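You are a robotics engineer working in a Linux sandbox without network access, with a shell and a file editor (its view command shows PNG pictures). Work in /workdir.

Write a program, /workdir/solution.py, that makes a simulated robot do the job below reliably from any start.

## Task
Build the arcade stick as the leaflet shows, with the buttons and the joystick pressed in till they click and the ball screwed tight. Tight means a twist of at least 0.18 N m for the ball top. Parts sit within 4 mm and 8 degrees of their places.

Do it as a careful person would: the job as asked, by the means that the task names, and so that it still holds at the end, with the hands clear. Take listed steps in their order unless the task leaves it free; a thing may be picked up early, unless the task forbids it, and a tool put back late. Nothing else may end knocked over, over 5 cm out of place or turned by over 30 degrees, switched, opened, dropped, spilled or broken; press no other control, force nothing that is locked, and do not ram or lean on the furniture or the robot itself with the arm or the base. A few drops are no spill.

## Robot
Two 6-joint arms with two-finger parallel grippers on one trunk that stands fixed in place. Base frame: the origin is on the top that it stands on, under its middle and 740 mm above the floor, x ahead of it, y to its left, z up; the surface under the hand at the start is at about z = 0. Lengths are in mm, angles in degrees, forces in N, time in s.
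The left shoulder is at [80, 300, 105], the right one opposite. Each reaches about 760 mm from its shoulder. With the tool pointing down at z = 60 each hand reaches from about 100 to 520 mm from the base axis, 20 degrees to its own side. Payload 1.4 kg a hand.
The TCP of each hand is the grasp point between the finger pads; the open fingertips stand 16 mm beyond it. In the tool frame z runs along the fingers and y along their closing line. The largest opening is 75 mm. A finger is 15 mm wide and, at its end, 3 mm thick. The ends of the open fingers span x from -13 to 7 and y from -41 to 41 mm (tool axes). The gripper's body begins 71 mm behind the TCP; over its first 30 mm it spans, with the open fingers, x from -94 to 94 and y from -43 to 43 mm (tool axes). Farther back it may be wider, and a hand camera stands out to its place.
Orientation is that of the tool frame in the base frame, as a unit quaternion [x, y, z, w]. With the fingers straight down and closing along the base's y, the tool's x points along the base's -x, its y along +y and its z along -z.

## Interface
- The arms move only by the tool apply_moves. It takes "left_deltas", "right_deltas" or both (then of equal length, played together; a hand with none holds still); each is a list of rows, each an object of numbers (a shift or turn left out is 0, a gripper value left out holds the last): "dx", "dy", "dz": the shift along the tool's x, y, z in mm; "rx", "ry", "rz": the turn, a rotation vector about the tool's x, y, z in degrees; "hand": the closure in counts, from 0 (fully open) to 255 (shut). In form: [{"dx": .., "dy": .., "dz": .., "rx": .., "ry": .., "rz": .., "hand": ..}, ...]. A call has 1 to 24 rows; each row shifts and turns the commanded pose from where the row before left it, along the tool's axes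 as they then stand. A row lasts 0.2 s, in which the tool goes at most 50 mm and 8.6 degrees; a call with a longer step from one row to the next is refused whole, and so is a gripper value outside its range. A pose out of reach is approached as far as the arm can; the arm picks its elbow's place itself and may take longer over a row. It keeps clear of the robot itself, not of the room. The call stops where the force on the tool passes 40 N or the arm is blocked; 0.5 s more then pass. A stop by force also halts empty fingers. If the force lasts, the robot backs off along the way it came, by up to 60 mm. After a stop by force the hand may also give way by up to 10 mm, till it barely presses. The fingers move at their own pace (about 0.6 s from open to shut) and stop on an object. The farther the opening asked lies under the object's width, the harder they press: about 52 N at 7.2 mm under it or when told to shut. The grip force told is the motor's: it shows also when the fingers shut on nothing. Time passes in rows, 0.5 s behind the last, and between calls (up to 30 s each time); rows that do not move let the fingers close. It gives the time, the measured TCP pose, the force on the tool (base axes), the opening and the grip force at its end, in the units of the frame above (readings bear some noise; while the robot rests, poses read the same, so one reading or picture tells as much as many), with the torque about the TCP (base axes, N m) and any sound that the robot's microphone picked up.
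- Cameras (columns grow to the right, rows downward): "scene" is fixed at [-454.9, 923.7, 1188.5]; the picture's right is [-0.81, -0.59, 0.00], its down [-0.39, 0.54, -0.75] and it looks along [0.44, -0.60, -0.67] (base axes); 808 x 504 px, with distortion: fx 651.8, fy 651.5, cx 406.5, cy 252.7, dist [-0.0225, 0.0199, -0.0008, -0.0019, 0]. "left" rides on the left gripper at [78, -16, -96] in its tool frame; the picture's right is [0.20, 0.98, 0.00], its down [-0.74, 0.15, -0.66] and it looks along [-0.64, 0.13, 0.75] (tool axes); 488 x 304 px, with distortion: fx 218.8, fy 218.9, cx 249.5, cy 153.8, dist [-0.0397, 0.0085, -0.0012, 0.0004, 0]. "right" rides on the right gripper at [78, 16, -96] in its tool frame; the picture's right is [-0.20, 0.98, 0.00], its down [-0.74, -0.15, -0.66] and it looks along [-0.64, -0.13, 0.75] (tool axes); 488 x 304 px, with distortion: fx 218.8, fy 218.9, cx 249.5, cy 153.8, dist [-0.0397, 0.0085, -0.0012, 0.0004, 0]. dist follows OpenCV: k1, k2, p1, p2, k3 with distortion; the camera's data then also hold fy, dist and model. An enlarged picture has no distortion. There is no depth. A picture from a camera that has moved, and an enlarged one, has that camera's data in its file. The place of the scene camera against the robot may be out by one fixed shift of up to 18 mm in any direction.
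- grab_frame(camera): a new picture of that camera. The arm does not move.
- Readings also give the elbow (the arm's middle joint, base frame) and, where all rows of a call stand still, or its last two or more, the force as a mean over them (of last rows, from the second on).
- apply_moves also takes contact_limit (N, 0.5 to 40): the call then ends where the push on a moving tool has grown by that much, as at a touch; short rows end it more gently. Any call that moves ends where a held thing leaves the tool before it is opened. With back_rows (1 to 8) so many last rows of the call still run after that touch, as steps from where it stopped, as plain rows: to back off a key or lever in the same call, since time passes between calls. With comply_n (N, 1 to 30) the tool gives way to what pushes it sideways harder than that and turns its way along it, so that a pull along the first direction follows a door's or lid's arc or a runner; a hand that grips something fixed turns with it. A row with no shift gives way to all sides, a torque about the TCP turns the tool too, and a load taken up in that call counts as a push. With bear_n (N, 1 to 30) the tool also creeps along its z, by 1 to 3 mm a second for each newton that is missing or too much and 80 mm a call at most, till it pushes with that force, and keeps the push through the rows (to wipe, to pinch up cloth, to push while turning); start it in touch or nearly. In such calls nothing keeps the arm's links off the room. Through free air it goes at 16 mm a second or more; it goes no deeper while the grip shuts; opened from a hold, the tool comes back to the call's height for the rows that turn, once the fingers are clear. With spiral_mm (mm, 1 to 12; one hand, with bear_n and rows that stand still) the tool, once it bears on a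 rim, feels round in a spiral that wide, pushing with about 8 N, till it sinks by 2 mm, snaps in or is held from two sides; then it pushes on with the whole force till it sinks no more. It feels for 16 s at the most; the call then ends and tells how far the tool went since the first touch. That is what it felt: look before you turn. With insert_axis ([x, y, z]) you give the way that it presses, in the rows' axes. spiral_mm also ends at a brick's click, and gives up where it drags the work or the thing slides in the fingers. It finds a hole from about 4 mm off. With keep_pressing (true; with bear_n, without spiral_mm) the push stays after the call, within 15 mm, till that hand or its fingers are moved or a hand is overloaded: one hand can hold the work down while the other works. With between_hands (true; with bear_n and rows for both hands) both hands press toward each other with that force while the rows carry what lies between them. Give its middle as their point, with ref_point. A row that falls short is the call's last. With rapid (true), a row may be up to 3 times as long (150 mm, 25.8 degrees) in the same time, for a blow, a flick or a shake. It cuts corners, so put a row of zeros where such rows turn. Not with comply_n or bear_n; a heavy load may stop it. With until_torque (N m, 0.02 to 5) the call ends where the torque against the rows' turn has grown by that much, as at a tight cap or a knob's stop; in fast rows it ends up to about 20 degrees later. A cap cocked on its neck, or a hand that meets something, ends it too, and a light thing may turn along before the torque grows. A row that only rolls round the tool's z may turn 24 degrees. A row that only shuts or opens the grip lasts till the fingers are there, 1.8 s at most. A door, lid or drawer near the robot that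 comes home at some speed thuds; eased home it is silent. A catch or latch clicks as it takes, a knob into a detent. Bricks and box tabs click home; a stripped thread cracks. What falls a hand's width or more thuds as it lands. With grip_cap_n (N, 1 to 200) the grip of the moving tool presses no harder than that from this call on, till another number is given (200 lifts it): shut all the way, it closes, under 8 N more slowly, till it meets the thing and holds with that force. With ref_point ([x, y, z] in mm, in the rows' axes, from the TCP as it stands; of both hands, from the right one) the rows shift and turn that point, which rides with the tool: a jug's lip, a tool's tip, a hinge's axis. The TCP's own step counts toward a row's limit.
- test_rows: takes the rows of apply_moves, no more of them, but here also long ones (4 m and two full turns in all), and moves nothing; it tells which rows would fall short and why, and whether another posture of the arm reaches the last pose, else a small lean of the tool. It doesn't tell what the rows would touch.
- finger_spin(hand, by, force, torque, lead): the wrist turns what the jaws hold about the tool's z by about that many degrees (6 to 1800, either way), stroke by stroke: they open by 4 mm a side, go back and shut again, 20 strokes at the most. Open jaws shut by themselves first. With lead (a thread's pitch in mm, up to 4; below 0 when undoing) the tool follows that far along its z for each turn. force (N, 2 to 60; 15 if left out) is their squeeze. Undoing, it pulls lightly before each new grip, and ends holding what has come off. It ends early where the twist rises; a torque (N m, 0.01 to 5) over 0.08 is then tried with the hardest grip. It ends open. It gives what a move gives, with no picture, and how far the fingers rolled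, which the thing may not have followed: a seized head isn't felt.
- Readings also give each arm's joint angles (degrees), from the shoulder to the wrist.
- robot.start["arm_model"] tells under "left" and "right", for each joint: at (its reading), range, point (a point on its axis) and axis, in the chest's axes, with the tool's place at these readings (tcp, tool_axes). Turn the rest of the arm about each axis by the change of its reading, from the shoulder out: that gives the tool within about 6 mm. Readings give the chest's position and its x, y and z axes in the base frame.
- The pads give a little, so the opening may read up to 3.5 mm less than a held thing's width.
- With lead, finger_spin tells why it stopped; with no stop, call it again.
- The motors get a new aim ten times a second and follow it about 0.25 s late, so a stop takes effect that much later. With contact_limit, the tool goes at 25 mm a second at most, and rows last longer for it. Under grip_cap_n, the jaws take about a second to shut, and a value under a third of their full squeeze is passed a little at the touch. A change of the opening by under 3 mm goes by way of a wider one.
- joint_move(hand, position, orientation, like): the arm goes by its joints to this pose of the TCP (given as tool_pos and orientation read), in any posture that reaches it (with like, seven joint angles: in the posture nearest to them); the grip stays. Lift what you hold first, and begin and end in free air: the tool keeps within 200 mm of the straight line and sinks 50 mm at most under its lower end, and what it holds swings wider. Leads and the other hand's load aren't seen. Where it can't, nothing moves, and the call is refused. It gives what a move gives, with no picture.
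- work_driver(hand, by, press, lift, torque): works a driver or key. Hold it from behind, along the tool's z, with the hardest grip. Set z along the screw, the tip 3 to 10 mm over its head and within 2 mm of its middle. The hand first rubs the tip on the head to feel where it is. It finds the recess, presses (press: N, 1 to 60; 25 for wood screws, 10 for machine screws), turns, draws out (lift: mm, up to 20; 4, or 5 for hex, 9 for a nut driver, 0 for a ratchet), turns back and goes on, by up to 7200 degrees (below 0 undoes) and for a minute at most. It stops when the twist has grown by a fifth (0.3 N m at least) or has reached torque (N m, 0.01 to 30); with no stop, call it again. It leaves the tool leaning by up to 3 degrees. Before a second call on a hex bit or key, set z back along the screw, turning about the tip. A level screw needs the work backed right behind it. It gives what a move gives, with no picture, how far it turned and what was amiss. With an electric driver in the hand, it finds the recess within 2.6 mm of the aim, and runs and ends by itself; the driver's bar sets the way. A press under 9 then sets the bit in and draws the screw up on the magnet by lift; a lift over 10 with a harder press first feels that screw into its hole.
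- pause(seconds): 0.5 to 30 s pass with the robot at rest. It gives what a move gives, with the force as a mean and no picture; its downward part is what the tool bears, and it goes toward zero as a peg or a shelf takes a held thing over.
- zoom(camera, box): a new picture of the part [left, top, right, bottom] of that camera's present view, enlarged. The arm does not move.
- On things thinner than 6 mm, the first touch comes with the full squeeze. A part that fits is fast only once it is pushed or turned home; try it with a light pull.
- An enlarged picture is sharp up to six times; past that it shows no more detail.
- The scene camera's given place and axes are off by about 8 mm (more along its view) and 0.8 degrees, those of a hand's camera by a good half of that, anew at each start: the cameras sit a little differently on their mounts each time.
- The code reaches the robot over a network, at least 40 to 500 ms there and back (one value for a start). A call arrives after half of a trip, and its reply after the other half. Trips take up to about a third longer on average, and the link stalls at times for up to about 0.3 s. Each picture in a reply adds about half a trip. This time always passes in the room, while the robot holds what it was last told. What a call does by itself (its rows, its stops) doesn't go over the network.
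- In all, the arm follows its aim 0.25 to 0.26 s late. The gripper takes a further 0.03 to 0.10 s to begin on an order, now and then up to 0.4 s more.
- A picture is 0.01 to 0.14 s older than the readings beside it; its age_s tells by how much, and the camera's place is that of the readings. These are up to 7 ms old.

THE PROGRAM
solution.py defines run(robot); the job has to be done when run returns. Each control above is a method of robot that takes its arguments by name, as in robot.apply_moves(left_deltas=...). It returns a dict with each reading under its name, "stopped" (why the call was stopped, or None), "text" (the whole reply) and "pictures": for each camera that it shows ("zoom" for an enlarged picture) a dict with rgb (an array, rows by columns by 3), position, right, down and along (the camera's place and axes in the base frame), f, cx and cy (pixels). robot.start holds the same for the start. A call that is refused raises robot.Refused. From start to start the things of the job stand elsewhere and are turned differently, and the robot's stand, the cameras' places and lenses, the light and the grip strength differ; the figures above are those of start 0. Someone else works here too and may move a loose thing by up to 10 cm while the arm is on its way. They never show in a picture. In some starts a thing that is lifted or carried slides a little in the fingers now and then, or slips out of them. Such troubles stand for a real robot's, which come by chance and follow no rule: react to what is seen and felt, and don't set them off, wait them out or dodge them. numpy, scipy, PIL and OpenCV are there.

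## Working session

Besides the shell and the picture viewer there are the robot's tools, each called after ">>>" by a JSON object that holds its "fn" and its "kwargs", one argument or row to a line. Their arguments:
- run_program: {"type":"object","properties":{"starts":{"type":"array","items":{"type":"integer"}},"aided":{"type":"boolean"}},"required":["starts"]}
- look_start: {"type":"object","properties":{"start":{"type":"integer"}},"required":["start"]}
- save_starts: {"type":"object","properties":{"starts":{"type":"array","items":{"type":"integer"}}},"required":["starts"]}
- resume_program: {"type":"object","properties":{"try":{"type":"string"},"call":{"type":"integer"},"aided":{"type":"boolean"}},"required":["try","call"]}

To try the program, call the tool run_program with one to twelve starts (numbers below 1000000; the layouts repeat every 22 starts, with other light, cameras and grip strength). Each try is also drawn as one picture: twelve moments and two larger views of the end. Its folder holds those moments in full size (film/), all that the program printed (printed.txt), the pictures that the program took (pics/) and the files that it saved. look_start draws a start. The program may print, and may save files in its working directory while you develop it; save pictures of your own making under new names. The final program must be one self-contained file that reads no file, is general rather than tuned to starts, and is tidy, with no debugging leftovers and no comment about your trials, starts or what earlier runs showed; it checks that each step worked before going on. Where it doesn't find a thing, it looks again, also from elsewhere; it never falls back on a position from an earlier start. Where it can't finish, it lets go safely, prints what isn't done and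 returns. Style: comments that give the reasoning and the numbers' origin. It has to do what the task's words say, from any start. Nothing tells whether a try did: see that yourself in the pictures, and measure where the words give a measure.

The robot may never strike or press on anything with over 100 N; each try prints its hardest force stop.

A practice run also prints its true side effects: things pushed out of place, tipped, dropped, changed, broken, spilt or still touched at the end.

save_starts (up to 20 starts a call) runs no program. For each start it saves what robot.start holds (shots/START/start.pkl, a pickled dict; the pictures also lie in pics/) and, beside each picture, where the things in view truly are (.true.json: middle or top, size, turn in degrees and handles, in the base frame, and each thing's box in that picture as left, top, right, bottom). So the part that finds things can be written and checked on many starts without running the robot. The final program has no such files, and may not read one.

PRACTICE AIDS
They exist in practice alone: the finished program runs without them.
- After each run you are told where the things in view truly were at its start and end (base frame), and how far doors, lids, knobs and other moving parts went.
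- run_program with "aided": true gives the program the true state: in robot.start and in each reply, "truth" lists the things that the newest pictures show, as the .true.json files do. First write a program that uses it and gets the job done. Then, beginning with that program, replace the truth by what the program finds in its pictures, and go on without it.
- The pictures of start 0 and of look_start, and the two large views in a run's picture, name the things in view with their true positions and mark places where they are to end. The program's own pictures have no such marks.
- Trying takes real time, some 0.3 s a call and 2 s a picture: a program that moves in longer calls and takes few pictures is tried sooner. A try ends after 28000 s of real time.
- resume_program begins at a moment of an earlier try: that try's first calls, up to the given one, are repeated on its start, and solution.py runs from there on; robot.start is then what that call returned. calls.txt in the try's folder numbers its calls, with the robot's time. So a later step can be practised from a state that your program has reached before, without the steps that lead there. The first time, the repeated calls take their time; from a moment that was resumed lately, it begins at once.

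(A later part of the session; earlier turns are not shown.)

```bash
cd /workdir; cat src/a_base.py src/b_arm.py
```

```text
"""Builds the arcade stick that the leaflet shows.

Lengths are in mm, forces in N and angles in radians unless a comment says otherwise.
A pose is a 4 x 4 matrix.  A part's frame has its origin in the middle of its foot; the
case's frame has it in the middle of the top plate, x along the long side.
"""
import itertools
from collections import namedtuple
from dataclasses import dataclass

import cv2
import numpy as np
from scipy.optimize import least_squares
from scipy.spatial.transform import Rotation

DEGREE = np.pi / 180
UP = np.array([0.0, 0.0, 1.0])


class Setback(Exception):
    """A step did not work out; the job can go on after a new look."""


class Refusal(Setback):
    """The robot has refused a call, and nothing has moved."""


# ---------------------------------------------------------------- geometry

def turn(vector):
    vector = np.array(vector, float)
    return Rotation.from_rotvec(vector.reshape(-1, 3)).as_matrix().reshape(vector.shape + (3,))


def turn_vector(matrix):
    return Rotation.from_matrix(matrix.reshape(-1, 3, 3)).as_rotvec().reshape(matrix.shape[:-1])


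def pose(rotation, position):
    rotation, position = np.asarray(rotation, float), np.asarray(position, float)
    result = np.zeros(np.broadcast_shapes(rotation.shape[:-2], position.shape[:-1]) + (4, 4))
    result[..., :3, :3], result[..., :3, 3], result[..., 3, 3] = rotation, position, 1
    return result


def inverse(frame):
    return np.linalg.inv(frame)


def shift(x=0.0, y=0.0, z=0.0):
    return pose(np.eye(3), (x, y, z))


def upright(x, y, z=0.0, yaw=0.0):
    return pose(turn(np.multiply.outer(yaw, UP)), np.stack(np.broadcast_arrays(x, y, z), -1))


def twist(step):
    """The pose for a shift and a rotation vector."""
    return pose(turn(step[..., 3:6]), step[..., :3])


def untwist(frame):
    return np.concatenate([frame[..., :3, 3], turn_vector(frame[..., :3, :3])], -1)


def carry(frame, points):
    return np.asarray(points, float) @ np.swapaxes(frame[..., :3, :3], -1, -2) + frame[..., None, :3, 3]


def place_of(frame):
    return frame[..., :3, 3]


def yaw_of(frame):
    """Told by the y axis, which stays level on a leaning hand and on a part that has fallen over."""
    return np.arctan2(-frame[..., 0, 1], frame[..., 1, 1])


def tilt_of(frame):
    return np.arccos(np.clip(frame[..., 2, 2], -1, 1))


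def length(vector):
    return np.linalg.norm(vector, axis=-1)


def apart(first, second):
    """The level distance between two points."""
    return length((first - second)[..., :2])


def unit(vector):
    return vector / np.maximum(length(vector), 1e-9)[..., None]


def level(vector):
    return vector * np.array([1.0, 1.0, 0.0])


def wrap(angle, period=2 * np.pi):
    return (angle + period / 2) % period - period / 2


def hand_turn(yaw, pitch):
    """Fingers down, the camera looking along `yaw`, the tips swung that way by `pitch`."""
    swing = turn(np.multiply.outer(pitch, [0, -1, 0]))
    return turn(np.multiply.outer(yaw, UP)) @ swing @ np.diag([-1.0, 1.0, -1.0])


def ring(radius, z=0.0, count=48):
    angle = np.arange(count) * 2 * np.pi / count
    return np.column_stack([radius * np.cos(angle), radius * np.sin(angle), np.full(count, z)])


def drum(radius, low, high):
    return np.vstack([ring(radius, low), ring(radius, high)])


def block(*axes):
    return np.array(list(itertools.product(*axes)), float)


# ---------------------------------------------------------------- the arm

# Measured on this kind of arm: the motors' stiffness (N m/rad) and how far the aim
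# has to lead a joint before its friction lets go.
STIFFNESS = np.array([80.0, 80.0, 80.0, 10.0, 10.0, 10.0])
FRICTION = np.array([0.35, 1.0, 0.8, 0.55, 0.55, 0.55]) * DEGREE
# The joints' true angles differ from their readings by an offset, a sag under the
# arm's weight (per N m) and play in the gears.  These are the usual values and their
# spread; the calibration finds the present ones.
USUAL_ERRORS = np.array([[0, 0, 0, 0, 0, 0],
                         [0, 0.06, 0.12, 0.4, 0.7, 0],
                         [0.1, 0.05, 0.05, 0.08, 0.08, 0.15]]) * DEGREE
ERROR_SPREAD = np.array([[2.5, 2.5, 2.5, 2.5, 2.5, 2.5],
                         [0.001, 0.05, 0.06, 0.25, 0.25, 0.001],
                         [0.06, 0.04, 0.04, 0.06, 0.06, 0.15]]) * DEGREE
# The arm's foot may also stand off its place and lean (three shifts, three turns).
USUAL_FOOT = np.array([0, 0, 0, 0, -0.8 * DEGREE, 0])
FOOT_SPREAD = np.array([10, 4, 3, 0.5 * DEGREE, 0.5 * DEGREE, 1e-4])
# Rough masses (kg) of the links behind joints 2 to 6, only for the shape of the sag.
LINK_MASSES = np.array([1.3, 1.0, 0.45, 0.4, 0.7])
# An aim beyond a joint's range is clipped and so lost track of; friction lead and
# the controller's scatter need this much room.
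LIMIT_ROOM = 2.5 * DEGREE
FULL_OPENING = 75.0


class Link:
    """The robot's controls.  A refusal becomes a Setback, and sounds are kept till they are cleared."""

    def __init__(self, robot):
        self.robot, self.start, self.heard = robot, robot.start, ""

    def call(self, control, **arguments):
        try:
            reply = getattr(self.robot, control)(**arguments)
        except self.robot.Refused as refusal:
            raise Refusal(f"{control} was refused: {refusal}") from None
        self.heard += f" {reply.get('heard') or ''}"
        return reply


class Arm:
    """One arm, steered joint by joint.

    The robot only takes steps of a commanded pose and never tells that pose, so it is
    set once by joint_move and from then on kept here as the joint angles `aim`.
    """

    def __init__(self, link, side):
        self.link, self.side = link, side
        model = link.start["arm_model"][side]
        chest = np.array(link.start["chest position"], float)
        self.used = [i for i, (low, high) in enumerate(model["range"]) if low < high]
        self.at = np.radians(model["at"])[self.used]
        self.limits = np.radians(model["range"])[self.used].T
        self.points = np.array(model["point"])[self.used] + chest
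        self.axes = unit(np.array(model["axis"])[self.used])
        rotation = Rotation.from_matrix(np.transpose(model["tool_axes"])).as_matrix()
        self.tool_at = pose(rotation, model["tcp"] + chest)
        self.screws = np.zeros((6, 4, 4))
        self.screws[:, :3, :3] = np.cross(np.eye(3), self.axes[:, None])
        self.screws[:, :3, 3] = np.cross(self.points, self.axes)
        self.base = self.points[0]
        self.sense = np.sign(self.axes[0, 2])   # the arms are mirrored: joint 1 counts inward on both
        self.room_outside = side == "left"      # on the right there may be a wall close by
        self.errors, self.foot = USUAL_ERRORS.copy(), np.eye(4)
        self.given_mount = inverse(self.tool_at) @ camera_pose(link.start["pictures"][side])
        self.mount = self.given_mount
        self.aim = None
        self.bias = np.zeros(6)   # the part of aim minus reading that is not friction
        self.way = np.zeros(6)    # -1 to 1: on which side of its play each gear stands
        self.q = self.at
        self.read(link.start)

    # ---- kinematics; all of it also works on stacks of postures

    def links(self, q):
        """How each link has moved from the model's posture."""
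        angle = (q - self.at)[..., None, None]
        steps = np.eye(4) + np.sin(angle) * self.screws + (1 - np.cos(angle)) * (self.screws @ self.screws)
        for i in range(1, 6):
            steps[..., i, :, :] = steps[..., i - 1, :, :] @ steps[..., i, :, :]
        return steps

    def nominal(self, q):
        return self.links(q)[..., 5, :, :] @ self.tool_at

    def chain(self, q):
        """The tool's pose and each joint's axis and point."""
        links = self.links(q)
        axes = np.einsum("...ij,...j->...i", links[..., :3, :3], self.axes)
        points = np.einsum("...ij,...j->...i", links[..., :3, :3], self.points) + place_of(links)
        return links[..., 5, :, :] @ self.tool_at, axes, points

    def jacobian(self, q):
        tool, axes, points = self.chain(q)
        columns = np.concatenate([np.cross(axes, place_of(tool)[..., None, :] - points), axes], -1)
        return tool, np.swapaxes(columns, -1, -2)

    def moments(self, q):
        """The weight's moment about each joint, in N m."""
        tool, axes, points = self.chain(q)
        hand = carry(tool, [[-38, 0, -110]])
        centres = np.concatenate([(points[..., 1:3, :] + points[..., 2:4, :]) / 2, points[..., 4:, :], hand], -2)
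        levers = centres[..., None, :, :] - points[..., :, None, :]
        borne = np.triu(np.ones((6, 5)), -1) * LINK_MASSES * 9.81e-3
        return (np.cross(np.einsum("...jmk,jm->...jk", levers, borne), -UP) * axes).sum(-1)

    def bend(self, q, way=0.0, errors=None):
        """True minus read joint angles."""
        offset, sag, play = self.errors if errors is None else errors
        return offset + sag * self.moments(q) - play * way

    def tool_for(self, q, way=0.0):
        return self.foot @ self.nominal(q + self.bend(q, way))

    def true_chain(self, q, way=0.0):
        tool, axes, points = self.chain(q + self.bend(q, way))
        return self.foot @ tool, axes @ self.foot[:3, :3].T, carry(self.foot, points)

    @property
    def tool(self):
        return self.tool_for(self.q, self.way)

    def solve(self, targets):
        """Joint readings that truly put the tool at these poses, and whether they exist."""
        targets = inverse(self.foot) @ targets
        wrist = carry(targets, [[-44, 0, -166]])[..., 0, :] - self.base
        heading = np.arctan2(wrist[..., 1], wrist[..., 0])
        q = np.zeros(heading.shape + (6,)) + np.array([0, 15, 90, 60, 90, 0]) * DEGREE
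        q[..., 0] = self.sense * heading
        q[..., 5] = self.sense * wrap(heading - yaw_of(targets))
        weight = np.array([1, 1, 1, 200, 200, 200])   # a radian counts as the hand's length
        for _ in range(16):
            tool, jacobian = self.jacobian(q)
            miss = weight * self.difference(tool, targets)
            jacobian = jacobian * weight[:, None]
            across = np.swapaxes(jacobian, -1, -2)
            step = np.linalg.solve(across @ jacobian + 9 * np.eye(6), across @ miss[..., None])[..., 0]
            q = q + step / np.maximum(1, np.abs(step).max(-1, keepdims=True) / 0.4)
        q = q - self.bend(q - self.bend(q))
        return q, (length(miss) < 0.1) & (self.range_left(q) > 0)

    @staticmethod
    def difference(start, end):
        rotation = end[..., :3, :3] @ np.swapaxes(start[..., :3, :3], -1, -2)
        return np.concatenate([place_of(end) - place_of(start), turn_vector(rotation)], -1)

    def range_left(self, q):
        room = np.minimum(q - self.limits[0], self.limits[1] - q).min(-1) - LIMIT_ROOM
        return np.minimum(room, q[..., 2] - 15 * DEGREE)   # a straight elbow cannot be steered

    # ---- readings

    def read(self, reply):
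        def value(name):
            return np.array(reply[self.side + "_" + name], float)

        # The angles are told to 0.1 degree (0.7 mm at the tool), the tool's place to
        # 0.1 mm: weigh each by its rounding.
        q = np.radians(value("joint angles")[self.used])
        told = pose(Rotation.from_quat(value("orientation")).as_matrix(), value("tool_pos"))
        tool, jacobian = self.jacobian(q)
        weight = np.array([1, 1, 1, 80, 80, 80]) / 0.05
        system = np.vstack([jacobian * weight[:, None], np.eye(6) / (0.03 * DEGREE)])
        q = q + np.linalg.lstsq(system, np.r_[weight * self.difference(tool, told), np.zeros(6)], rcond=None)[0]
        self.arrive(q)
        self.opening = float(value("opening"))
        self.force = value("mean force" if self.side + "_mean force" in reply else "force")
        self.torque = value("torque")
        return reply

    def read_picture(self, picture):
        """The arm creeps on by a mm or two after a move; a picture's data tell where it has got to."""
        tool, jacobian = self.jacobian(self.q)
        miss = self.difference(tool, camera_pose(picture) @ inverse(self.given_mount))
        self.arrive(self.q + np.linalg.solve(jacobian, miss))
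        return picture

    def arrive(self, q):
        self.way = np.clip(self.way + (q - self.q) / (0.2 * DEGREE), -1, 1)
        self.q = q

    # ---- motion

    def move(self, control, **arguments):
        """Makes a call that moves the arm.  Till it has run to its end, the commanded pose is unknown."""
        self.aim = None
        reply = self.read(self.link.call(control, **arguments))
        if reply["stopped"]:
            raise Setback(f"the {self.side} arm was stopped: {reply['stopped']}")
        if "out of reach" in reply["text"]:
            raise Setback(f"the {self.side} arm has fallen short")

    def aim_at(self, aim):
        """Sets the commanded pose outright."""
        aim = np.clip(aim, self.limits[0] + DEGREE / 2, self.limits[1] - DEGREE / 2)
        target = self.nominal(aim)
        self.move("joint_move", hand=self.side, position=place_of(target).tolist(),
                  orientation=Rotation.from_matrix(target[:3, :3]).as_quat().tolist())
        self.aim = aim

    def anchor(self):
        """Makes the commanded pose known again, without moving the arm."""
        if self.aim is not None:
            return
        try:
            self.aim_at(self.q + self.bias)
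        except Refusal:
            # The arm stands at the edge of what the robot allows; a step toward the middle of its reach leaves it.
            out = level(place_of(self.tool) - self.base)
            self.play(np.r_[12 * (np.sign(300 - length(out)) * unit(out) + UP) @ self.tool[:3, :3], 0, 0, 0][None])
            self.aim_at(self.q + self.bias)

    def play(self, steps, opening=None, **options):
        rows = [dict(zip(("dx", "dy", "dz", "rx", "ry", "rz"), np.r_[step[:3], np.degrees(step[3:])].tolist()))
                for step in steps.round(9)]
        if opening is not None:
            rows[0]["hand"] = int(round(255 * (1 - np.clip(opening / FULL_OPENING, 0, 1))))
        for first in range(0, len(rows), 24):
            self.move("apply_moves", **{self.side + "_deltas": rows[first:first + 24]}, **options)

    def send(self, aims, opening=None, **options):
        """Plays these aims, a row each (more where a step is too long for one)."""
        path = [self.aim]
        for aim in np.clip(aims, self.limits[0] + DEGREE / 2, self.limits[1] - DEGREE / 2):
            for count in itertools.count(1):
                part = np.linspace(path[-1], aim, count + 1)
                steps = self.steps(part)
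                if length(steps[:, :3]).max() < 49 and length(steps[:, 3:]).max() < 8.5 * DEGREE:
                    break
            path += list(part[1:])
        self.play(self.steps(np.array(path)), opening, **options)
        self.aim = path[-1]

    def steps(self, path):
        tools = self.nominal(path)
        return untwist(inverse(tools[:-1]) @ tools[1:])

    def follow(self, postures, pace=30.0, opening=None, wait=0, free=True, **options):
        """Goes through these postures at `pace` mm a row, leading each joint by its friction.

        It first waits so many rows for the fingers.  A move that isn't `free` may be held back.
        """
        self.anchor()
        path = np.vstack([self.q, postures])
        steps = self.steps(path)
        # 4.5 mm count as a degree, so that turns of the hand take their time too.
        spans = np.maximum.reduce([length(steps[:, :3]), length(steps[:, 3:]) * 260,
                                   np.abs(np.diff(path, axis=0)).max(1) * 200])
        along = np.r_[0, np.cumsum(spans + 1e-6)]
        count = int(np.ceil(along[-1] / pace)) + (2 if along[-1] > 8 else 0)
        speed = np.minimum(np.minimum(np.arange(count) + 1.0, count - np.arange(count) - 0.5), 2.0)
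        marks = np.r_[0, np.cumsum(speed)] / speed.sum() * along[-1]
        path = np.column_stack([np.interp(marks, along, joint) for joint in path.T])
        lead, aims = np.clip(self.aim - self.q - self.bias, -FRICTION, FRICTION), []
        for before, after in zip(path, path[1:]):
            lead = np.where(np.abs(after - before) > 0.03 * DEGREE, np.sign(after - before) * FRICTION, lead)
            aims.append(after + self.bias + lead)
        self.send([self.aim] * wait + aims + aims[-1:], opening, **options)
        short = length(place_of(self.nominal(path[-1]) - self.nominal(self.q)))
        if free and short > 10: print("dev: short", round(short, 1), self.force, np.degrees(path[-1] - self.q))  # dev
        # Friction alone leaves up to about 10 mm.
        if free and short > 16:
            self.aim = None
            raise Setback(f"the {self.side} arm is held back")
        # Each row adds a little scatter to the robot's own aim; where the joints end tells of it.
        moved = free & (np.abs(path[-1] - path[max(0, count - 2)]) > 0.4 * DEGREE)
        self.aim = self.aim - np.where(moved, 0.5 * np.clip(path[-1] - self.q, -DEGREE, DEGREE), 0)

    def line(self, target, start=None):
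        """Postures along the straight way to a pose of the tool, or None."""
        start = self.tool if start is None else start
        step = self.difference(start, target)
        share = np.linspace(0, 1, int(max(length(step[:3]), 200 * length(step[3:])) / 12) + 2)[1:, None]
        q, found = self.solve(pose(turn(share * step[3:]) @ start[:3, :3], place_of(start) + share * step[:3]))
        return q if found[-1] and found.mean() > 0.6 else None

    def go(self, target, pace=14.0, opening=None, wait=0, free=True):
        postures = self.line(target)
        if postures is None:
            raise Setback(f"the {self.side} arm cannot reach {place_of(target).round()}")
        self.follow(postures, pace, opening, wait, free)

    def fingers(self, opening, rows=3, **options):
        self.anchor()
        self.send([self.aim] * rows, opening, **options)

    def nudge(self, step, learn=True):
        """Turns some joints by a little, while the others rest inside their friction.

        Rows scatter by about 1 mm; joint_move repeats to a third of that.
        """
        side = np.sign(step)
        self.aim_at(self.q + step + self.bias + side * FRICTION)
        self.read(self.link.call("pause", seconds=0.5))   # the wrist creeps for that long
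        if learn:
            seen = np.clip(self.aim - self.q - side * FRICTION, -1.5 * DEGREE, 1.5 * DEGREE)
            self.bias = np.where(side != 0, seen, self.bias)

    def levers(self, point):
        """Where a point that rides with the tool is, and how each joint moves it (a row each)."""
        tool, axes, points = self.true_chain(self.q, self.way)
        here = carry(tool, [point])[0]
        return here, np.cross(axes, here - points)

    def sink(self, point, depth, learn=False):
        """Lowers a point of the tool by the shoulder alone, which moves it nearly straight down."""
        self.nudge(np.eye(6)[1] * -depth / self.levers(point)[1][1, 2], learn)

    def trim(self, point, goal, above=0.0, across=0.45, yaw=None, tries=5):
        """Holds a point of the tool so high above `goal` that sinking brings it there.

        The two wrist joints do it, at the cost of a quarter degree of tilt for each mm:
        they are the ones that can make small steps.
        """
        for _ in range(tries):
            here, levers = self.levers(point)
            step = np.zeros(6)
            if yaw is not None:
                step[5] = self.sense * wrap(yaw_of(self.tool) - yaw)
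                step[5] *= abs(step[5]) > 0.25 * DEGREE
            step[[1, 3, 4]] = np.linalg.solve(levers[[1, 3, 4]].T, goal - here - levers[5] * step[5])
            step[1] += above / levers[1, 2]
            effect = length(levers * step[:, None])
            step[:5] *= (effect > [0, 1.4, 0, across, across, 0])[:5]
            if not step.any():
                return
            if max(effect[3], effect[4]) > 4:
                miss = np.r_[goal + above * UP - here, 0, 0, 0]
                step = np.linalg.lstsq(self.jacobian(self.q)[1], miss, rcond=None)[0]
                step *= np.abs(step) > 0.1 * DEGREE
            self.nudge(step)

    def lead_for(self, point, force, torque=np.zeros(3)):
        """How far the aim has to lead each joint for a point of the tool to push and twist so hard.

        Led by just that, the soft wrist doesn't swerve.
        """
        axes = self.true_chain(self.q, self.way)[1]
        return (self.levers(point)[1] @ force / 1000 + axes @ torque) / STIFFNESS

    def press(self, point, force, rows=3):
        """Pushes straight down at a point that already touches, the force growing evenly."""
        self.anchor()
        goal = self.q + self.bias + self.lead_for(point, -force * UP) + np.eye(6)[1] * FRICTION
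        self.send(list(np.linspace(self.aim, goal, rows + 1)[1:]) + [goal])

    def wring(self, torque):
        """Twists clockwise about the upright, with that torque at most; returns what the thing bears at rest."""
        lead = self.lead_for(np.zeros(3), np.zeros(3), -torque * UP)
        lead[5] += np.sign(lead[5]) * FRICTION[5]
        self.aim_at(self.q + self.bias + lead)
        self.read(self.link.call("pause", seconds=0.5))
        return self.torque[2]
```

```bash
cd /workdir; cat src/h_plan.py
```

```text
# ---------------------------------------------------------------- choosing grips

YAWS = np.arange(24) * 15 * DEGREE
# Leaning outward the hand reaches farther, leaning inward nearer to its own column.  At the
# ends of this range the camera and the fingers' roots come within 10 mm of the table.
PITCHES = np.array([0, 6, 12, 18, 26, 34, 42, -10, -19, -28, -36]) * DEGREE
# A leaning hand sees and presses less well.
LEANING_COSTS = (PITCHES / (14 * DEGREE)) ** 2
STOPOVER_COST = 5.0
JAW_ROOM = 14.0   # the fingers come down this much wider than the part
Plan = namedtuple("Plan", "cost arm part tool direct")


def tip_height(tools):
    return carry(tools, [(-6.1, 0, 16), (6.5, 0, 16)])[..., 2].min(-1)


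def grips_on(kind, frame, yaws=YAWS, floor=0.0, grip=None):
    """The tool's poses, by pitch and yaw, that hold a part at `grip` along its axis."""
    rotation = hand_turn(yaws + yaw_of(frame)[..., None, None], PITCHES[:, None])
    point = (place_of(frame) + (grip or kind.grip) * frame[..., :3, 2])[..., None, None, :]
    tools = pose(rotation, point - rotation[..., 2] * (16 - kind.below))
    # Where the fingertips would meet the floor, the grip is less deep.
    return tools @ upright(0, 0, np.maximum(floor + 1.5 - tip_height(tools), 0) / rotation[..., 2, 2])


def pose_costs(bench, arm, tools, rises, opening, without=None):
    """How bad each pose of the tool is, taken at these heights above itself; infinite where it won't do."""
    q, found = arm.solve(np.array([shift(z=rise) @ tools for rise in rises]))
    costs, usable = np.full(tools.shape[:-2], np.inf), found.all(0)
    if usable.any():
        places = place_of(tools).reshape(-1, 3)
        solids = bench.solids(arm, places[places[:, 0].argsort()[len(places) // 2]], without)
        other, spheres = bench.other(arm), hand_spheres(opening)
        # The hand comes down from above, so it has to fit past the parked one there too.
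        overhead = gap(carried(shift(z=90) @ tools[usable], spheres), arm_solids(other, parked(other))) - 5
        room = np.minimum(clearance(arm, q[:, usable], solids, spheres).min(0), overhead)
        slack, elbow = arm.range_left(q[:, usable]).min(0), q[:, usable, 2].min(0) / DEGREE
        # Little room, a joint near its end, a far turned wrist and a nearly straight elbow all count.
        costs[usable] = (np.where(room > -1, 4 * np.exp(-room / 5) + 12 * np.exp(-np.maximum(room, -1)), np.inf)
                         + np.exp(-slack / (3 * DEGREE)) + 12 * np.exp(-slack / DEGREE)
                         + 0.1 * q[0, usable, 5] ** 2 + 10 * np.exp(-elbow / 20) + 8 * np.exp((25 - elbow) / 6))
    for failed in (tool for other, tool in bench.shunned if other is arm):
        # Within about 40 mm or 25 degrees of a pose that has failed, the same is to be feared.
        costs += 8 * np.exp(-(length(Arm.difference(tools, failed) * [1, 1, 1, 90, 90, 90]) / 40) ** 2)
    return costs


def taking_costs(bench, arm, kind, tools, without):
    return pose_costs(bench, arm, tools, (0, 25), kind.width + JAW_ROOM, without)


def seating_costs(bench, arm, seat, tools):
    return pose_costs(bench, arm, tools, (seat.stop, seat.entry + 8), seat.kind.width + 7)


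def seat_grips(bench, seat):
    return grips_on(seat.kind, bench.case @ shift(*seat.place))


def stopovers(bench, arms, seat):
    """Spots to set a part down, what going on from each to its seat costs, and each arm's costs there."""
    spots = level(bench.free_spots(seat.kind))
    reaches = np.array([apart(spots, arm.base) for arm in arms])
    spots = spots[((reaches > 200) & (reaches < 460)).any(0)]
    spots = spots[np.argsort(apart(spots, place_of(bench.case)))][:72:3]
    grips = grips_on(seat.kind, upright(*spots.T, np.zeros(len(spots))), YAWS[::2])
    onward, there = np.full(len(spots), np.inf), {}
    for arm in arms:
        there[arm] = taking_costs(bench, arm, seat.kind, grips, None).min(-1)
        seating = seating_costs(bench, arm, seat, seat_grips(bench, seat)).min(-1) + LEANING_COSTS
        onward = np.minimum(onward, (there[arm] + seating).min(-1))
    return spots, onward, there


def swung(held, yaws):
    """The tool's turns, by pitch and yaw, in which a held part might be set down.

    The pitches lie 6 degrees apart and include the one at which the part is most upright.
    """
    best = np.arctan2(-held[0, 2], -held[2, 2])
    pitches = np.arange(PITCHES.min() + (best - PITCHES.min() + 1e-6) % (6 * DEGREE), PITCHES.max() + 1e-4, 6 * DEGREE)
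    return pose(hand_turn(yaws, pitches[:, None]), np.zeros(3))


def settle(kind, frames):
    """The tilt to which a part falls when it is let go in these poses, and how bad that is.

    Let go at 0.7 of its tipping angle, it is as well off laid on its side for another try.
    """
    tilts = tilt_of(frames)
    if kind is SLEEVE:
        tilts = np.minimum(tilts, np.pi - tilts)   # it stands on either end
    rests = np.array([0] + [tilt for tilt, _ in kind.fallen])
    costs = 12 * ((tilts[..., None] - rests) / (0.7 * np.arctan2(kind.radius, kind.height / 2))) ** 2 + 8 * rests
    return rests[costs.argmin(-1)], costs.min(-1)


def righting_grips(bench, arm, part):
    """Grips on a part that has fallen over, and their costs.

    The hand takes it leaning one way and sets it down leaning the other, which turns it by up to
    78 degrees.  A button with no room at its sides is taken by its ends and moved to a free spot.
    """
    kind, lying = part.kind, abs(part.frame[2, 2]) < 0.5
    yaws = YAWS[::12 if kind is SLEEVE else 6] if lying else YAWS
    tools = grips_on(kind, part.frame, yaws, bench.floor(part.middle), kind.height / 2)
    left = [settle(kind, swung(held, np.zeros(1)) @ held)[1].min()
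            for held in (inverse(tools) @ part.frame).reshape(-1, 4, 4)]
    return tools, taking_costs(bench, arm, kind, tools, part) + np.reshape(left, tools.shape[:2])


def plan(bench, arms, seat):
    """Which arm takes which part how, and whether it can bring it straight to the seat."""
    kind, plans, takes = seat.kind, [], []

    def choose(arm, part, tools, costs, direct):
        best = np.unravel_index(costs.argmin(), costs.shape)
        plans.append(Plan(costs[best], arm, part, tools[best], direct))

    # Round parts go in turned any way, the joystick by quarter turns: every sixth of YAWS.
    classes = 6 if kind is JOYSTICK else 1
    for arm in arms:
        seating = seating_costs(bench, arm, seat, seat_grips(bench, seat))
        seating = np.tile(seating.reshape(len(PITCHES), -1, classes).min(1), len(YAWS) // classes)
        for part in bench.parts(kind):
            if part.fallen:
                tools, costs = righting_grips(bench, arm, part)
                choose(arm, part, tools, costs + 2 * STOPOVER_COST, False)
                continue
            tools = grips_on(kind, part.frame, YAWS, bench.floor(part.middle))
            # With the fingertips near the floor, a leaning hand holds by their corners only.
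            shallow = tip_height(tools) < bench.floor(part.middle) + 2
            costs = taking_costs(bench, arm, kind, tools, part) + 4 * shallow * LEANING_COSTS[:, None]
            askew = bench.askew(part, tools) / (10 * DEGREE)
            costs += np.where(askew < 2.2, askew ** 2, np.inf) + 2 * (part.sharpness < SURE)
            takes.append((arm, part, tools, costs))
            choose(arm, part, tools, costs + seating + LEANING_COSTS[:, None], True)
    if takes and min(each.cost for each in plans) > STOPOVER_COST + 3:
        _, onward, there = stopovers(bench, arms, seat)
        for arm, part, tools, costs in takes:
            rest = (there[arm] + onward[:, None]).min(0, initial=np.inf) + STOPOVER_COST + LEANING_COSTS / 4
            choose(arm, part, tools, costs + rest[:, None], False)
    best = min(plans, key=lambda each: each.cost)
    if best.cost == np.inf:
        raise Setback(f"no grip brings the {kind.name} to its seat")
    return best


def plan_put_down(bench, arms, arm, seat, held):
    """The tool's pose in which to let go of a held part, so that it can best be taken again for its seat."""
    kind = seat.kind
    spots, onward, _ = stopovers(bench, arms, seat)
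    turns = swung(held, YAWS)
    rests, costs = settle(kind, turns @ held)
    near_best = costs[:, 0] < costs.min() + 13
    turns, rests, costs = turns[near_best], rests[near_best], costs[near_best]
    frames, outline = turns @ held, np.vstack([piece.points for piece in kind.pieces])
    # The washer has to fall the last bit, since the fingertips reach below it.
    lowest = np.minimum(carry(frames, outline)[..., 2].min(-1), tip_height(turns) - 1)
    tools = pose(turns[..., :3, :3], spots[:, None, None] - level(middle_of(kind, frames)) - lowest[..., None] * UP)
    costs = costs + taking_costs(bench, arm, kind, tools, None) + np.minimum(onward, 50)[:, None, None]
    # A part that is left lying had best lie across the arm: sideways the wrist can lean anywhere.
    costs += 3 * (rests > 0) * np.abs(np.einsum("pyk,sk->spy", frames[..., :3, 2], unit(level(spots - arm.base))))
    if costs.min(initial=np.inf) == np.inf:
        raise Setback("there is no place to set it down")
    return tools[np.unravel_index(costs.argmin(), costs.shape)]
```

```bash
cd /workdir; cat src/j_job.py
```

```text
# ---------------------------------------------------------------- the job

TIP = np.array([0.0, 0.0, 16.0])    # between the fingertips, in the tool's frame
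FIRM, GRIP, WASHER_GRIP, TURNING_GRIP = 200, 200, 30, 15   # caps on the grip; 200 lifts the cap
# The ball has to bear 0.18 N m.  The reading has up to 0.1 of the wrist's own friction in it,
# and as much again is margin.
TIGHT = 0.38
# Where a blocked part is tried next, from the place that the picture gives.
DITHER = np.array([(0, 0, 0), (0, 0, 0), (1.3, 0, 0), (-0.7, 1.2, 0), (-0.7, -1.2, 0)])
# Likewise for the parts on the shaft.  They pass within 0.7 mm of the right spot, and a picture errs by up to 2.5.
TAPS = np.vstack([np.zeros(3), ring(1.2, 0, 6), ring(2.2, 0, 12)])


class Job(Scout):
    intent = None   # the tool's pose that the present step works toward

    def build(self):
        """Goes through the leaflet's steps; returns the seats that are not done."""
        try:
            self.calibrate()
            for seat in SEATS:
                self.persist(seat)
                self.bench.done += 1
                checkpoint(self, "seat")  # dev
        except Setback as setback:
            print(f"Giving up: {setback}.")
        self.withdraw()
        return SEATS[self.bench.done:]

    def persist(self, seat):
        for setbacks in range(8):
            try:
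                if setbacks:
                    self.recover(seat, setbacks)
                if seat not in SEATS[:self.bench.filled]:
                    if not self.load:
                        self.fetch(seat)
                    self.insert(seat)
                return self.fasten(seat)
            except Setback as setback:
                print(f"The {seat.kind.name}: {setback}.")
                self.note("SETBACK")  # dev
                if self.intent is not None:
                    self.bench.shunned.append((self.arm, self.intent))
                self.intent = None
        raise Setback(f"the {seat.kind.name} could not be fitted")

    def holds(self, kind):
        """The pads give by up to 3.5 mm, and a button is 4 mm thinner beside its flange."""
        return max(3, kind.width - 7.5) < self.arm.opening < kind.width + 3

    def let_go(self, rise):
        self.load = None
        self.lift(rise, min(self.arm.opening + 10, FULL_OPENING), 2)

    def recover(self, seat, setbacks):
        """Gets the hand into free air, and what is known back in line with what is there."""
        arm, bench = self.arm, self.bench
        arm.bias = np.zeros(6)   # what was learnt while the hand was held back is wrong
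        if self.load and not self.holds(self.load.kind):
            bench.lose(self.load.kind, place_of(arm.tool), 110)
            # Lost over its seat, it may have fallen in; the check of the seat will tell.
            bench.filled += int(apart(place_of(arm.tool), carry(bench.case, [seat.place])[0]) < 20)
            self.load = None
        if self.load:
            self.lift(50)
        else:
            self.let_go(30)
        if not bench.case_known:
            self.find_case_again()
        if self.load and setbacks % 2 == 0:
            self.put_down(seat)

    def withdraw(self):
        """Sets down what is still held and takes both hands away from the work."""
        try:
            if self.load and self.holds(self.load.kind):
                self.put_down(SEATS[self.bench.filled])
            self.let_go(20)
            headings = np.array([0, -20, 20, 40, 60])[:, None] * np.eye(6)[0] * DEGREE
            self.use(self.arms[1])
            options = parked(self.arm) + headings
            room = clearance(self.arm, options, self.bench.solids(self.arm), hand_spheres(FULL_OPENING))
            self.travel(options[room.argmax()])
        except Setback as setback:
            print(f"The hands could not be taken away: {setback}.")

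    # ---- taking a part

    def fetch(self, seat):
        """Takes up a part for this seat, by way of stopovers where no single grip will do."""
        bench, kind = self.bench, seat.kind
        for _ in range(8):
            self.search(bench.complete, bench.looks_due)
            bench.looks_due = 0
            if not self.search(lambda: bench.parts(kind), 8):
                bench.lose(kind, place_of(bench.case), 250)
                if not self.search(lambda: bench.parts(kind), 14):
                    bench.filled += 1   # it may be in its seat after all; the check of the seat will tell
                    raise Setback("it was not found")
            chosen = plan(bench, self.calibrated, seat)
            self.note("---", kind.name, chosen.arm.side, round(chosen.cost, 1), chosen.direct, chosen.part.middle, "pitch", round(180 - tilt_of(chosen.tool) / DEGREE), "tilt", round(tilt_of(chosen.part.frame) / DEGREE))  # dev
            self.use(chosen.arm)
            if self.take(chosen.part, chosen.tool):
                if chosen.direct:
                    return
                self.put_down(seat)
        raise Setback("no grip brings it to its seat")

    def aim_grip(self, known, tool):
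        """Looks closely at a part: the part, its pose as seen from here and the grip on it; None if it isn't as known."""
        bench, kind, middle, was = self.bench, known.kind, known.middle, known.frame
        self.survey()
        view = self.look(middle)
        bench.take_in(view)
        for part in bench.parts(kind):
            along = part.frame[:3, 2] @ was[:3, 2]
            if length(part.middle - middle) < 12 and (abs(along) if kind is SLEEVE else along) > 0.94:
                # Far out the arm's height is in doubt by some mm, so the part's apparent size has a say too.
                found = fit(view, part.frame, glossy(kind), [3, 3, 2.5] + [0.5 * DEGREE] * 3, 2,
                            shift(*part.middle), bench.hiding(view, part))
                self.note("seen", middle_of(kind, found.pose) - middle, middle_of(kind, found.pose) - part.middle, round(part.sharpness, 1), round(found.support, 2))  # dev
                if found.support < 0.5:
                    raise Setback("it does not show from there")
                seen = middle_of(kind, found.pose)
                turned = wrap(yaw_of(part.frame) - yaw_of(was), np.pi) * (abs(was[2, 2]) < 0.5)
                return part, shift(*(seen - part.middle)) @ part.frame, upright(*seen, turned) @ shift(*-middle) @ tool
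        return None

    def take(self, known, tool):
        """Takes up a part with this grip, unless it turns out not to be as known; tells which."""
        arm, bench, kind = self.arm, self.bench, known.kind
        self.intent = tool
        # A leaning hand looks from farther back along its fingers, so that the part stays in the picture.
        self.hover(shift(*-45 * level(tool[:3, 2])) @ tool, max(100 - tool[2, 3], 55), kind.width + JAW_ROOM)
        aimed = self.aim_grip(known, tool)
        if not aimed or not arm.solve(aimed[2])[1] or bench.askew(aimed[0], aimed[2]) > 24 * DEGREE:
            self.note("not as known")  # dev
            return False
        part, frame, tool = aimed
        arm.follow(np.vstack([arm.solve(tool)[0], climb(arm, tool, tool[2, 3] + 25)])[::-1], 14.0)
        if length(arm.force) > 9 and length(place_of(arm.tool - tool)) > 4:
            raise Setback("the hand has met something on its way down")
        arm.trim(np.zeros(3), place_of(tool), across=1.5, tries=3)
        if length(place_of(arm.tool - tool)) > 5:
            raise Setback("the hand does not get to it")
        if kind is WASHER and not part.on_stand:
            arm.sink(TIP, tip_height(arm.tool) - frame[2, 3] + 3)   # it lies flat, so the fingertips touch down
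        held = inverse(arm.tool) @ frame
        arm.fingers(0, 6, grip_cap_n=WASHER_GRIP if kind is WASHER else GRIP)
        self.note("gripped", Arm.difference(tool, arm.tool), arm.opening)  # dev
        if not self.holds(kind):
            raise Setback(f"the fingers closed to {arm.opening} mm")
        bench.loose.remove(part)
        self.load, self.intent = Load(kind, shift(y=-middle_of(kind, held)[1]) @ held), None
        return True

    def see_load(self, view, off):
        kind, held = self.load
        found = sight_load(view, kind, held, off)
        self.note("held", view, found, view.tool @ held)  # dev
        if not self.holds(kind) or found.support < 0.5:
            raise Setback("it does not show between the fingers")
        self.load = Load(kind, inverse(view.tool) @ found.pose)

    def put_down(self, seat):
        """Sets the load down on the table, as upright as the hand can hold it."""
        arm, bench, (kind, held) = self.arm, self.bench, self.load
        tool = self.intent = plan_put_down(bench, self.calibrated, arm, seat, held)
        self.hover(tool, 70)
        self.see_load(self.look(), 4)
        self.see_load(self.look(place_of(arm.tool)), 2)
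        outline = carry(tool @ self.load.held, np.vstack([piece.points for piece in kind.pieces]))
        tool = shift(z=-min(outline[:, 2].min(), tip_height(tool) - 1)) @ tool
        arm.go(shift(z=10) @ tool)
        arm.go(shift(z=-1.5) @ tool, 4.0, free=False)
        frame = arm.tool @ self.load.held
        tilt = settle(kind, frame)[0]
        middle = level(middle_of(kind, frame)) + dict(kind.fallen).get(tilt, kind.height / 2) * UP
        yaw = np.arctan2(frame[1, 2], frame[0, 2]) if tilt else yaw_of(frame)
        bench.loose.append(Part(kind, resting(kind, middle, yaw, tilt), SURE))
        self.note("put down", place_of(frame), round(tilt_of(frame) / DEGREE))  # dev
        self.intent = None
        self.let_go(40)

    # ---- bringing it into its seat

    def see_case(self, view, off):
        """The case as seen from here, which is what counts for aiming from here."""
        before = self.bench.case
        case = self.bench.sight_case(view, self.cover(view), off)
        if case is None:
            self.bench.case_known = False
            raise Setback("the case does not show")
        self.note("case", Arm.difference(before, case))  # dev
        if apart(place_of(case), place_of(before)) > 15 or abs(wrap(yaw_of(case) - yaw_of(before))) > 6 * DEGREE:
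            raise Setback("the case has been moved")
        return case

    def insert(self, seat):
        arm, bench, kind = self.arm, self.bench, seat.kind
        homes = upright(*seat.place, YAWS)
        costs = seating_costs(bench, arm, seat, bench.case @ homes @ inverse(self.load.held))
        if kind is JOYSTICK:
            costs[np.arange(len(YAWS)) % 6 > 0] = np.inf
        if costs.min() == np.inf:
            raise Setback("as it is held, it cannot be brought to its seat")
        home = homes[costs.argmin()]
        self.intent = bench.case @ home @ inverse(self.load.held)
        self.hover(self.intent, seat.entry + 20)
        view = self.look()
        self.see_load(view, 4)
        case = self.see_case(view, 5)
        self.link.heard = ""

        def offset():
            return untwist(inverse(case @ home) @ arm.tool @ self.load.held)

        for dither in DITHER:
            if length(offset()[:2]) > 4 or length(offset()[3:5]) > 4 * DEGREE or not 2 < offset()[2] - seat.entry < 9:
                arm.go(case @ home @ shift(z=seat.entry + 5) @ inverse(self.load.held), 8.0)
            view = self.look(place_of(arm.tool @ self.load.held))
            self.see_load(view, 2)
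            case = self.see_case(view, 3)
            foot, tool = place_of(self.load.held), case @ home @ inverse(self.load.held)
            self.note("seen", offset())  # dev
            rim = carry(case @ home, [dither + seat.rim * UP])[0]
            arm.trim(foot, rim, seat.entry + 3.5 - seat.rim, 0.7, yaw_of(tool) if kind is JOYSTICK else None)
            self.note("trimmed", offset())  # dev
            if seat in SNAP_SEATS:
                # Stopped by a rim, the soft arm presses with about half a newton for each mm that is left.
                arm.sink(foot, offset()[2] - max(seat.stop, seat.rim - 12))
                entered = offset()[2] < seat.rim - 4.5
            else:
                if seat.entry > seat.rim:
                    arm.sink(foot, offset()[2] - seat.rim - 3)   # over the stud, which leaves 2 mm of play
                entered = offset()[2] < seat.rim + 7.5 and self.tap_in(foot, rim)
            self.note("sunk", offset())  # dev
            if length(offset()[:2]) > 8:
                raise Setback("it has slid off beside its seat")
            if entered:
                break
            if offset()[2] < seat.entry + 2:
                arm.sink(foot, offset()[2] - seat.entry - 5)
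        else:
            raise Setback("it does not go in")
        if seat.stop < seat.rim - 12:
            arm.go(case @ home @ shift(z=seat.stop) @ inverse(self.load.held), 5.0, free=False)
            self.note("lowered", offset())  # dev
        bench.filled, self.intent = bench.filled + 1, None
        self.let_go(22 if kind in BUTTON_KINDS else 45 if kind is WASHER else 35)

    def tap_in(self, foot, rim):
        """Taps the load down at one spot after another around `rim`, till it goes past; tells whether it has.

        Pressed on, it sticks too fast to be slid about.  Heights are in doubt by up to 3 mm and
        the ball goes on by 4 only, so a first tap beside its hole feels where the stud's top is.
        """
        arm, highest, spots = self.arm, -3.0, TAPS
        if self.load.kind is BALL:
            highest, spots = -np.inf, np.vstack([(3.5, 0, 0), TAPS])
        for spot in spots:
            arm.trim(foot, rim + spot, max(highest, 0) + 3, tries=3)
            arm.sink(foot, arm.levers(foot)[0][2] - rim[2] + 10)
            height = arm.levers(foot)[0][2] - rim[2]
            self.note("tap", np.r_[arm.levers(foot)[0] - rim, 0, 0, 0], spot[:2])  # dev
            if height < highest - 2.5:
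                return True
            highest = max(highest, height)
        return False

    # ---- making it fast

    def check_seat(self, seat):
        """Looks from above whether the part is in its seat; returns the seat's pose as seen from there."""
        bench, kind = self.bench, seat.kind
        top = carry(bench.case, [seat.place])[0] + kind.height * UP
        if apart(place_of(self.arm.tool), top) > 25:
            tools = seat_grips(bench, seat)
            costs = np.array([pose_costs(bench, arm, tools, (seat.stop, 40), kind.width + 7) + LEANING_COSTS[:, None]
                              for arm in self.calibrated])
            number, *best = np.unravel_index(costs.argmin(), costs.shape)
            self.use(self.calibrated[number])
            self.hover(tools[tuple(best)], 50, kind.width + 10)
            self.see_case(self.look(), 5)
        view = self.look(top)
        home = self.see_case(view, 5) @ shift(*seat.place)

        def fitted(rise, pieces):
            return fit(view, home @ shift(z=rise), pieces, [1, 1, 3] + [1 * DEGREE] * 3, 3 * view.sharpness(top))

        hanging = fitted(seat.rim, kind.pieces)
        # Until it is made fast, the ball stands 6 mm high, a button 2, or more if it has stuck aslant.
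        shares = [colour_share(view, kind, home @ shift(z=rise), seated_pieces(seat)) for rise in (1, 6, 12) if kind.colour]
        self.note("seated", view, fitted(1, seated_pieces(seat)), home, np.round(shares, 2).tolist(), round(hanging.support, 2))  # dev
        if hanging.support > 0.7 and hanging.pose[2, 3] - home[2, 3] > 18:
            bench.loose.append(Part(kind, hanging.pose, SURE))
        elif max(shares) > 0.8 if shares else fitted(1, seated_pieces(seat)).support > 0.55:
            return home
        else:
            bench.lose(kind, top, 110)
        bench.filled -= 1
        raise Setback("it is not in its seat")

    def fasten(self, seat):
        home = self.check_seat(seat)
        if seat is BALL_SEAT:
            self.screw(home)
            self.check_seat(seat)
        elif seat in SNAP_SEATS and "snap" not in self.link.heard:
            self.press_home(seat, home)

    def press_home(self, seat, home):
        """A button is pressed with the shut fingertips, the joystick by its shaft; the catches take 6 to 18 N."""
        arm, is_stick = self.arm, seat is STICK_SEAT
        contact = place_of(home) + (JOYSTICK.grip - JOYSTICK.below + 2 if is_stick else seat.kind.height) * UP
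        rotation = arm.tool[:3, :3]
        arm.go(pose(rotation, contact - rotation @ TIP), 6.0, 25 if is_stick else 0, 3, free=False)
        if is_stick:
            arm.fingers(0, 4, grip_cap_n=FIRM)
        for force in (8, 11, 14, 18, 23, 28):
            if "snap" not in self.link.heard:
                arm.press(TIP, force)
                self.note("pressed", np.r_[carry(arm.tool, [TIP])[0] - contact, 0, 0, 0], force)  # dev
        arm.aim = None
        self.lift(40, 25, 2) if is_stick else self.lift(15)
        if "snap" not in self.link.heard:
            raise Setback("it has not clicked")

    # ---- the ball

    def sweep(self, arm, frame, held):
        """Postures that turn a held part clockwise about its axis, 5 degrees each, and which of them will do."""
        q, found = arm.solve(frame @ upright(0, 0, 0, -np.arange(72) * 5 * DEGREE) @ inverse(held))
        room = clearance(arm, q, self.bench.solids(arm), hand_spheres(BALL.width + 25))
        return q, found & (arm.range_left(q) > 2 * DEGREE) & (q[:, 2] > 28 * DEGREE) & (room > 2)

    def stroke(self, postures):
        """Turns the ball through these postures, or till it resists.  Returns how many it has passed.

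        The light grip slips at about 0.3 N m, so the stroke cannot strip the thread or turn the case.
        """
        arm = self.arm
        try:
            arm.follow(postures, 38.0, free=False, until_torque=0.15, grip_cap_n=TURNING_GRIP)
        except Setback as stop:
            self.note("stroke", stop)  # dev
            arm.anchor()
        return np.abs(postures - arm.q).sum(1).argmin()

    def longest_stroke(self, home):
        best = (-np.inf,)
        for arm in self.calibrated:
            # The wrist's dead sector points at the arm's base; the sweep begins there.
            away = np.arctan2(*(place_of(home) - arm.base)[1::-1])
            frame = upright(*place_of(home), away + np.pi)
            for tool, leaning in zip(grips_on(BALL, frame, np.zeros(1))[:, 0], LEANING_COSTS):
                q, good = self.sweep(arm, frame, inverse(tool) @ frame)
                numbers = np.flatnonzero(good)
                run = max(np.split(numbers, np.flatnonzero(np.diff(numbers) > 1) + 1), key=len)
                worth = len(run) - 2 * leaning + 5 * (arm is self.arm)
                if len(run) > 10 and worth > best[0]:
                    best = (worth, arm, q[run], carry(inverse(tool), [place_of(frame) + BALL_MIDDLE * UP])[0])
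        if len(best) == 1:
            raise Setback("no hand can turn it")
        return best[1:]

    def screw(self, home):
        """Turns the ball down stroke by stroke, about six and a half turns, till it is tight."""
        home = home @ shift(z=2.5)   # halfway down the thread
        arm, q, middle = self.longest_stroke(home)
        if arm is not self.arm:
            self.use(arm)
            self.hover(arm.tool_for(q[len(q) // 2]), 50, BALL.width + 25)
            home = self.see_case(self.look(), 5) @ shift(*BALL_SEAT.place) @ shift(z=2.5)
            arm, q, middle = self.longest_stroke(home)
        self.hover(arm.tool_for(q[0]), 35, BALL.width + 25)
        arm.go(arm.tool_for(q[0]))
        turned, resisted = 0, False
        while turned < 9 * 72:
            arm.aim_at(arm.aim)
            arm.trim(middle, place_of(home) + BALL_MIDDLE * UP, across=0.9)
            arm.fingers(0, 4, grip_cap_n=TURNING_GRIP)
            if not self.holds(BALL):
                raise Setback("the fingers have missed it")
            # Tested here, at a stroke's start, the wrist has all its range left for twisting.
            if (resisted or turned > 5.5 * 72) and self.tighten():
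                return self.let_go(40)
            reached = self.stroke(q[np.abs(q - arm.q).sum(1).argmin():])
            turned, resisted = turned + max(reached, 10), np.abs(q[-1] - arm.q).max() > 10 * DEGREE
            self.note("stroke", np.r_[carry(arm.tool, [middle])[0] - place_of(home) - BALL_MIDDLE * UP, 0, 0, 0], reached * 5, turned * 5, arm.torque, arm.opening)  # dev
            arm.follow(q[np.abs(q - arm.q).sum(1).argmin()::-1], 38.0, BALL.width + 25, 2)
        raise Setback("it does not get tight")

    def tighten(self):
        """Twists the ball with a firm grip, a few degrees at a time, till it has borne TIGHT three times running."""
        arm, borne = self.arm, []
        arm.fingers(0, 3, grip_cap_n=FIRM)
        while len(borne) < 20:
            # The pads and the thread creep, so little more than half of what is asked is left to read.
            borne.append(arm.wring(TIGHT * min(2 + 0.2 * len(borne), 2.8)))
            self.note("wrung", np.round(arm.torque, 2).tolist(), arm.opening, round(arm.q[5] / DEGREE, 1))  # dev
            if borne[-1] < TIGHT / 2 or min(([0, 0] + borne)[-3:]) >= TIGHT:
                break
        arm.aim_at(arm.q + arm.bias)
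        return min(borne[-3:]) >= TIGHT and self.holds(BALL)


def run(robot):
    undone = Job(robot).build()
    print("Not done: " + ", ".join(seat.kind.name for seat in undone) if undone else "The arcade stick is built.")
```

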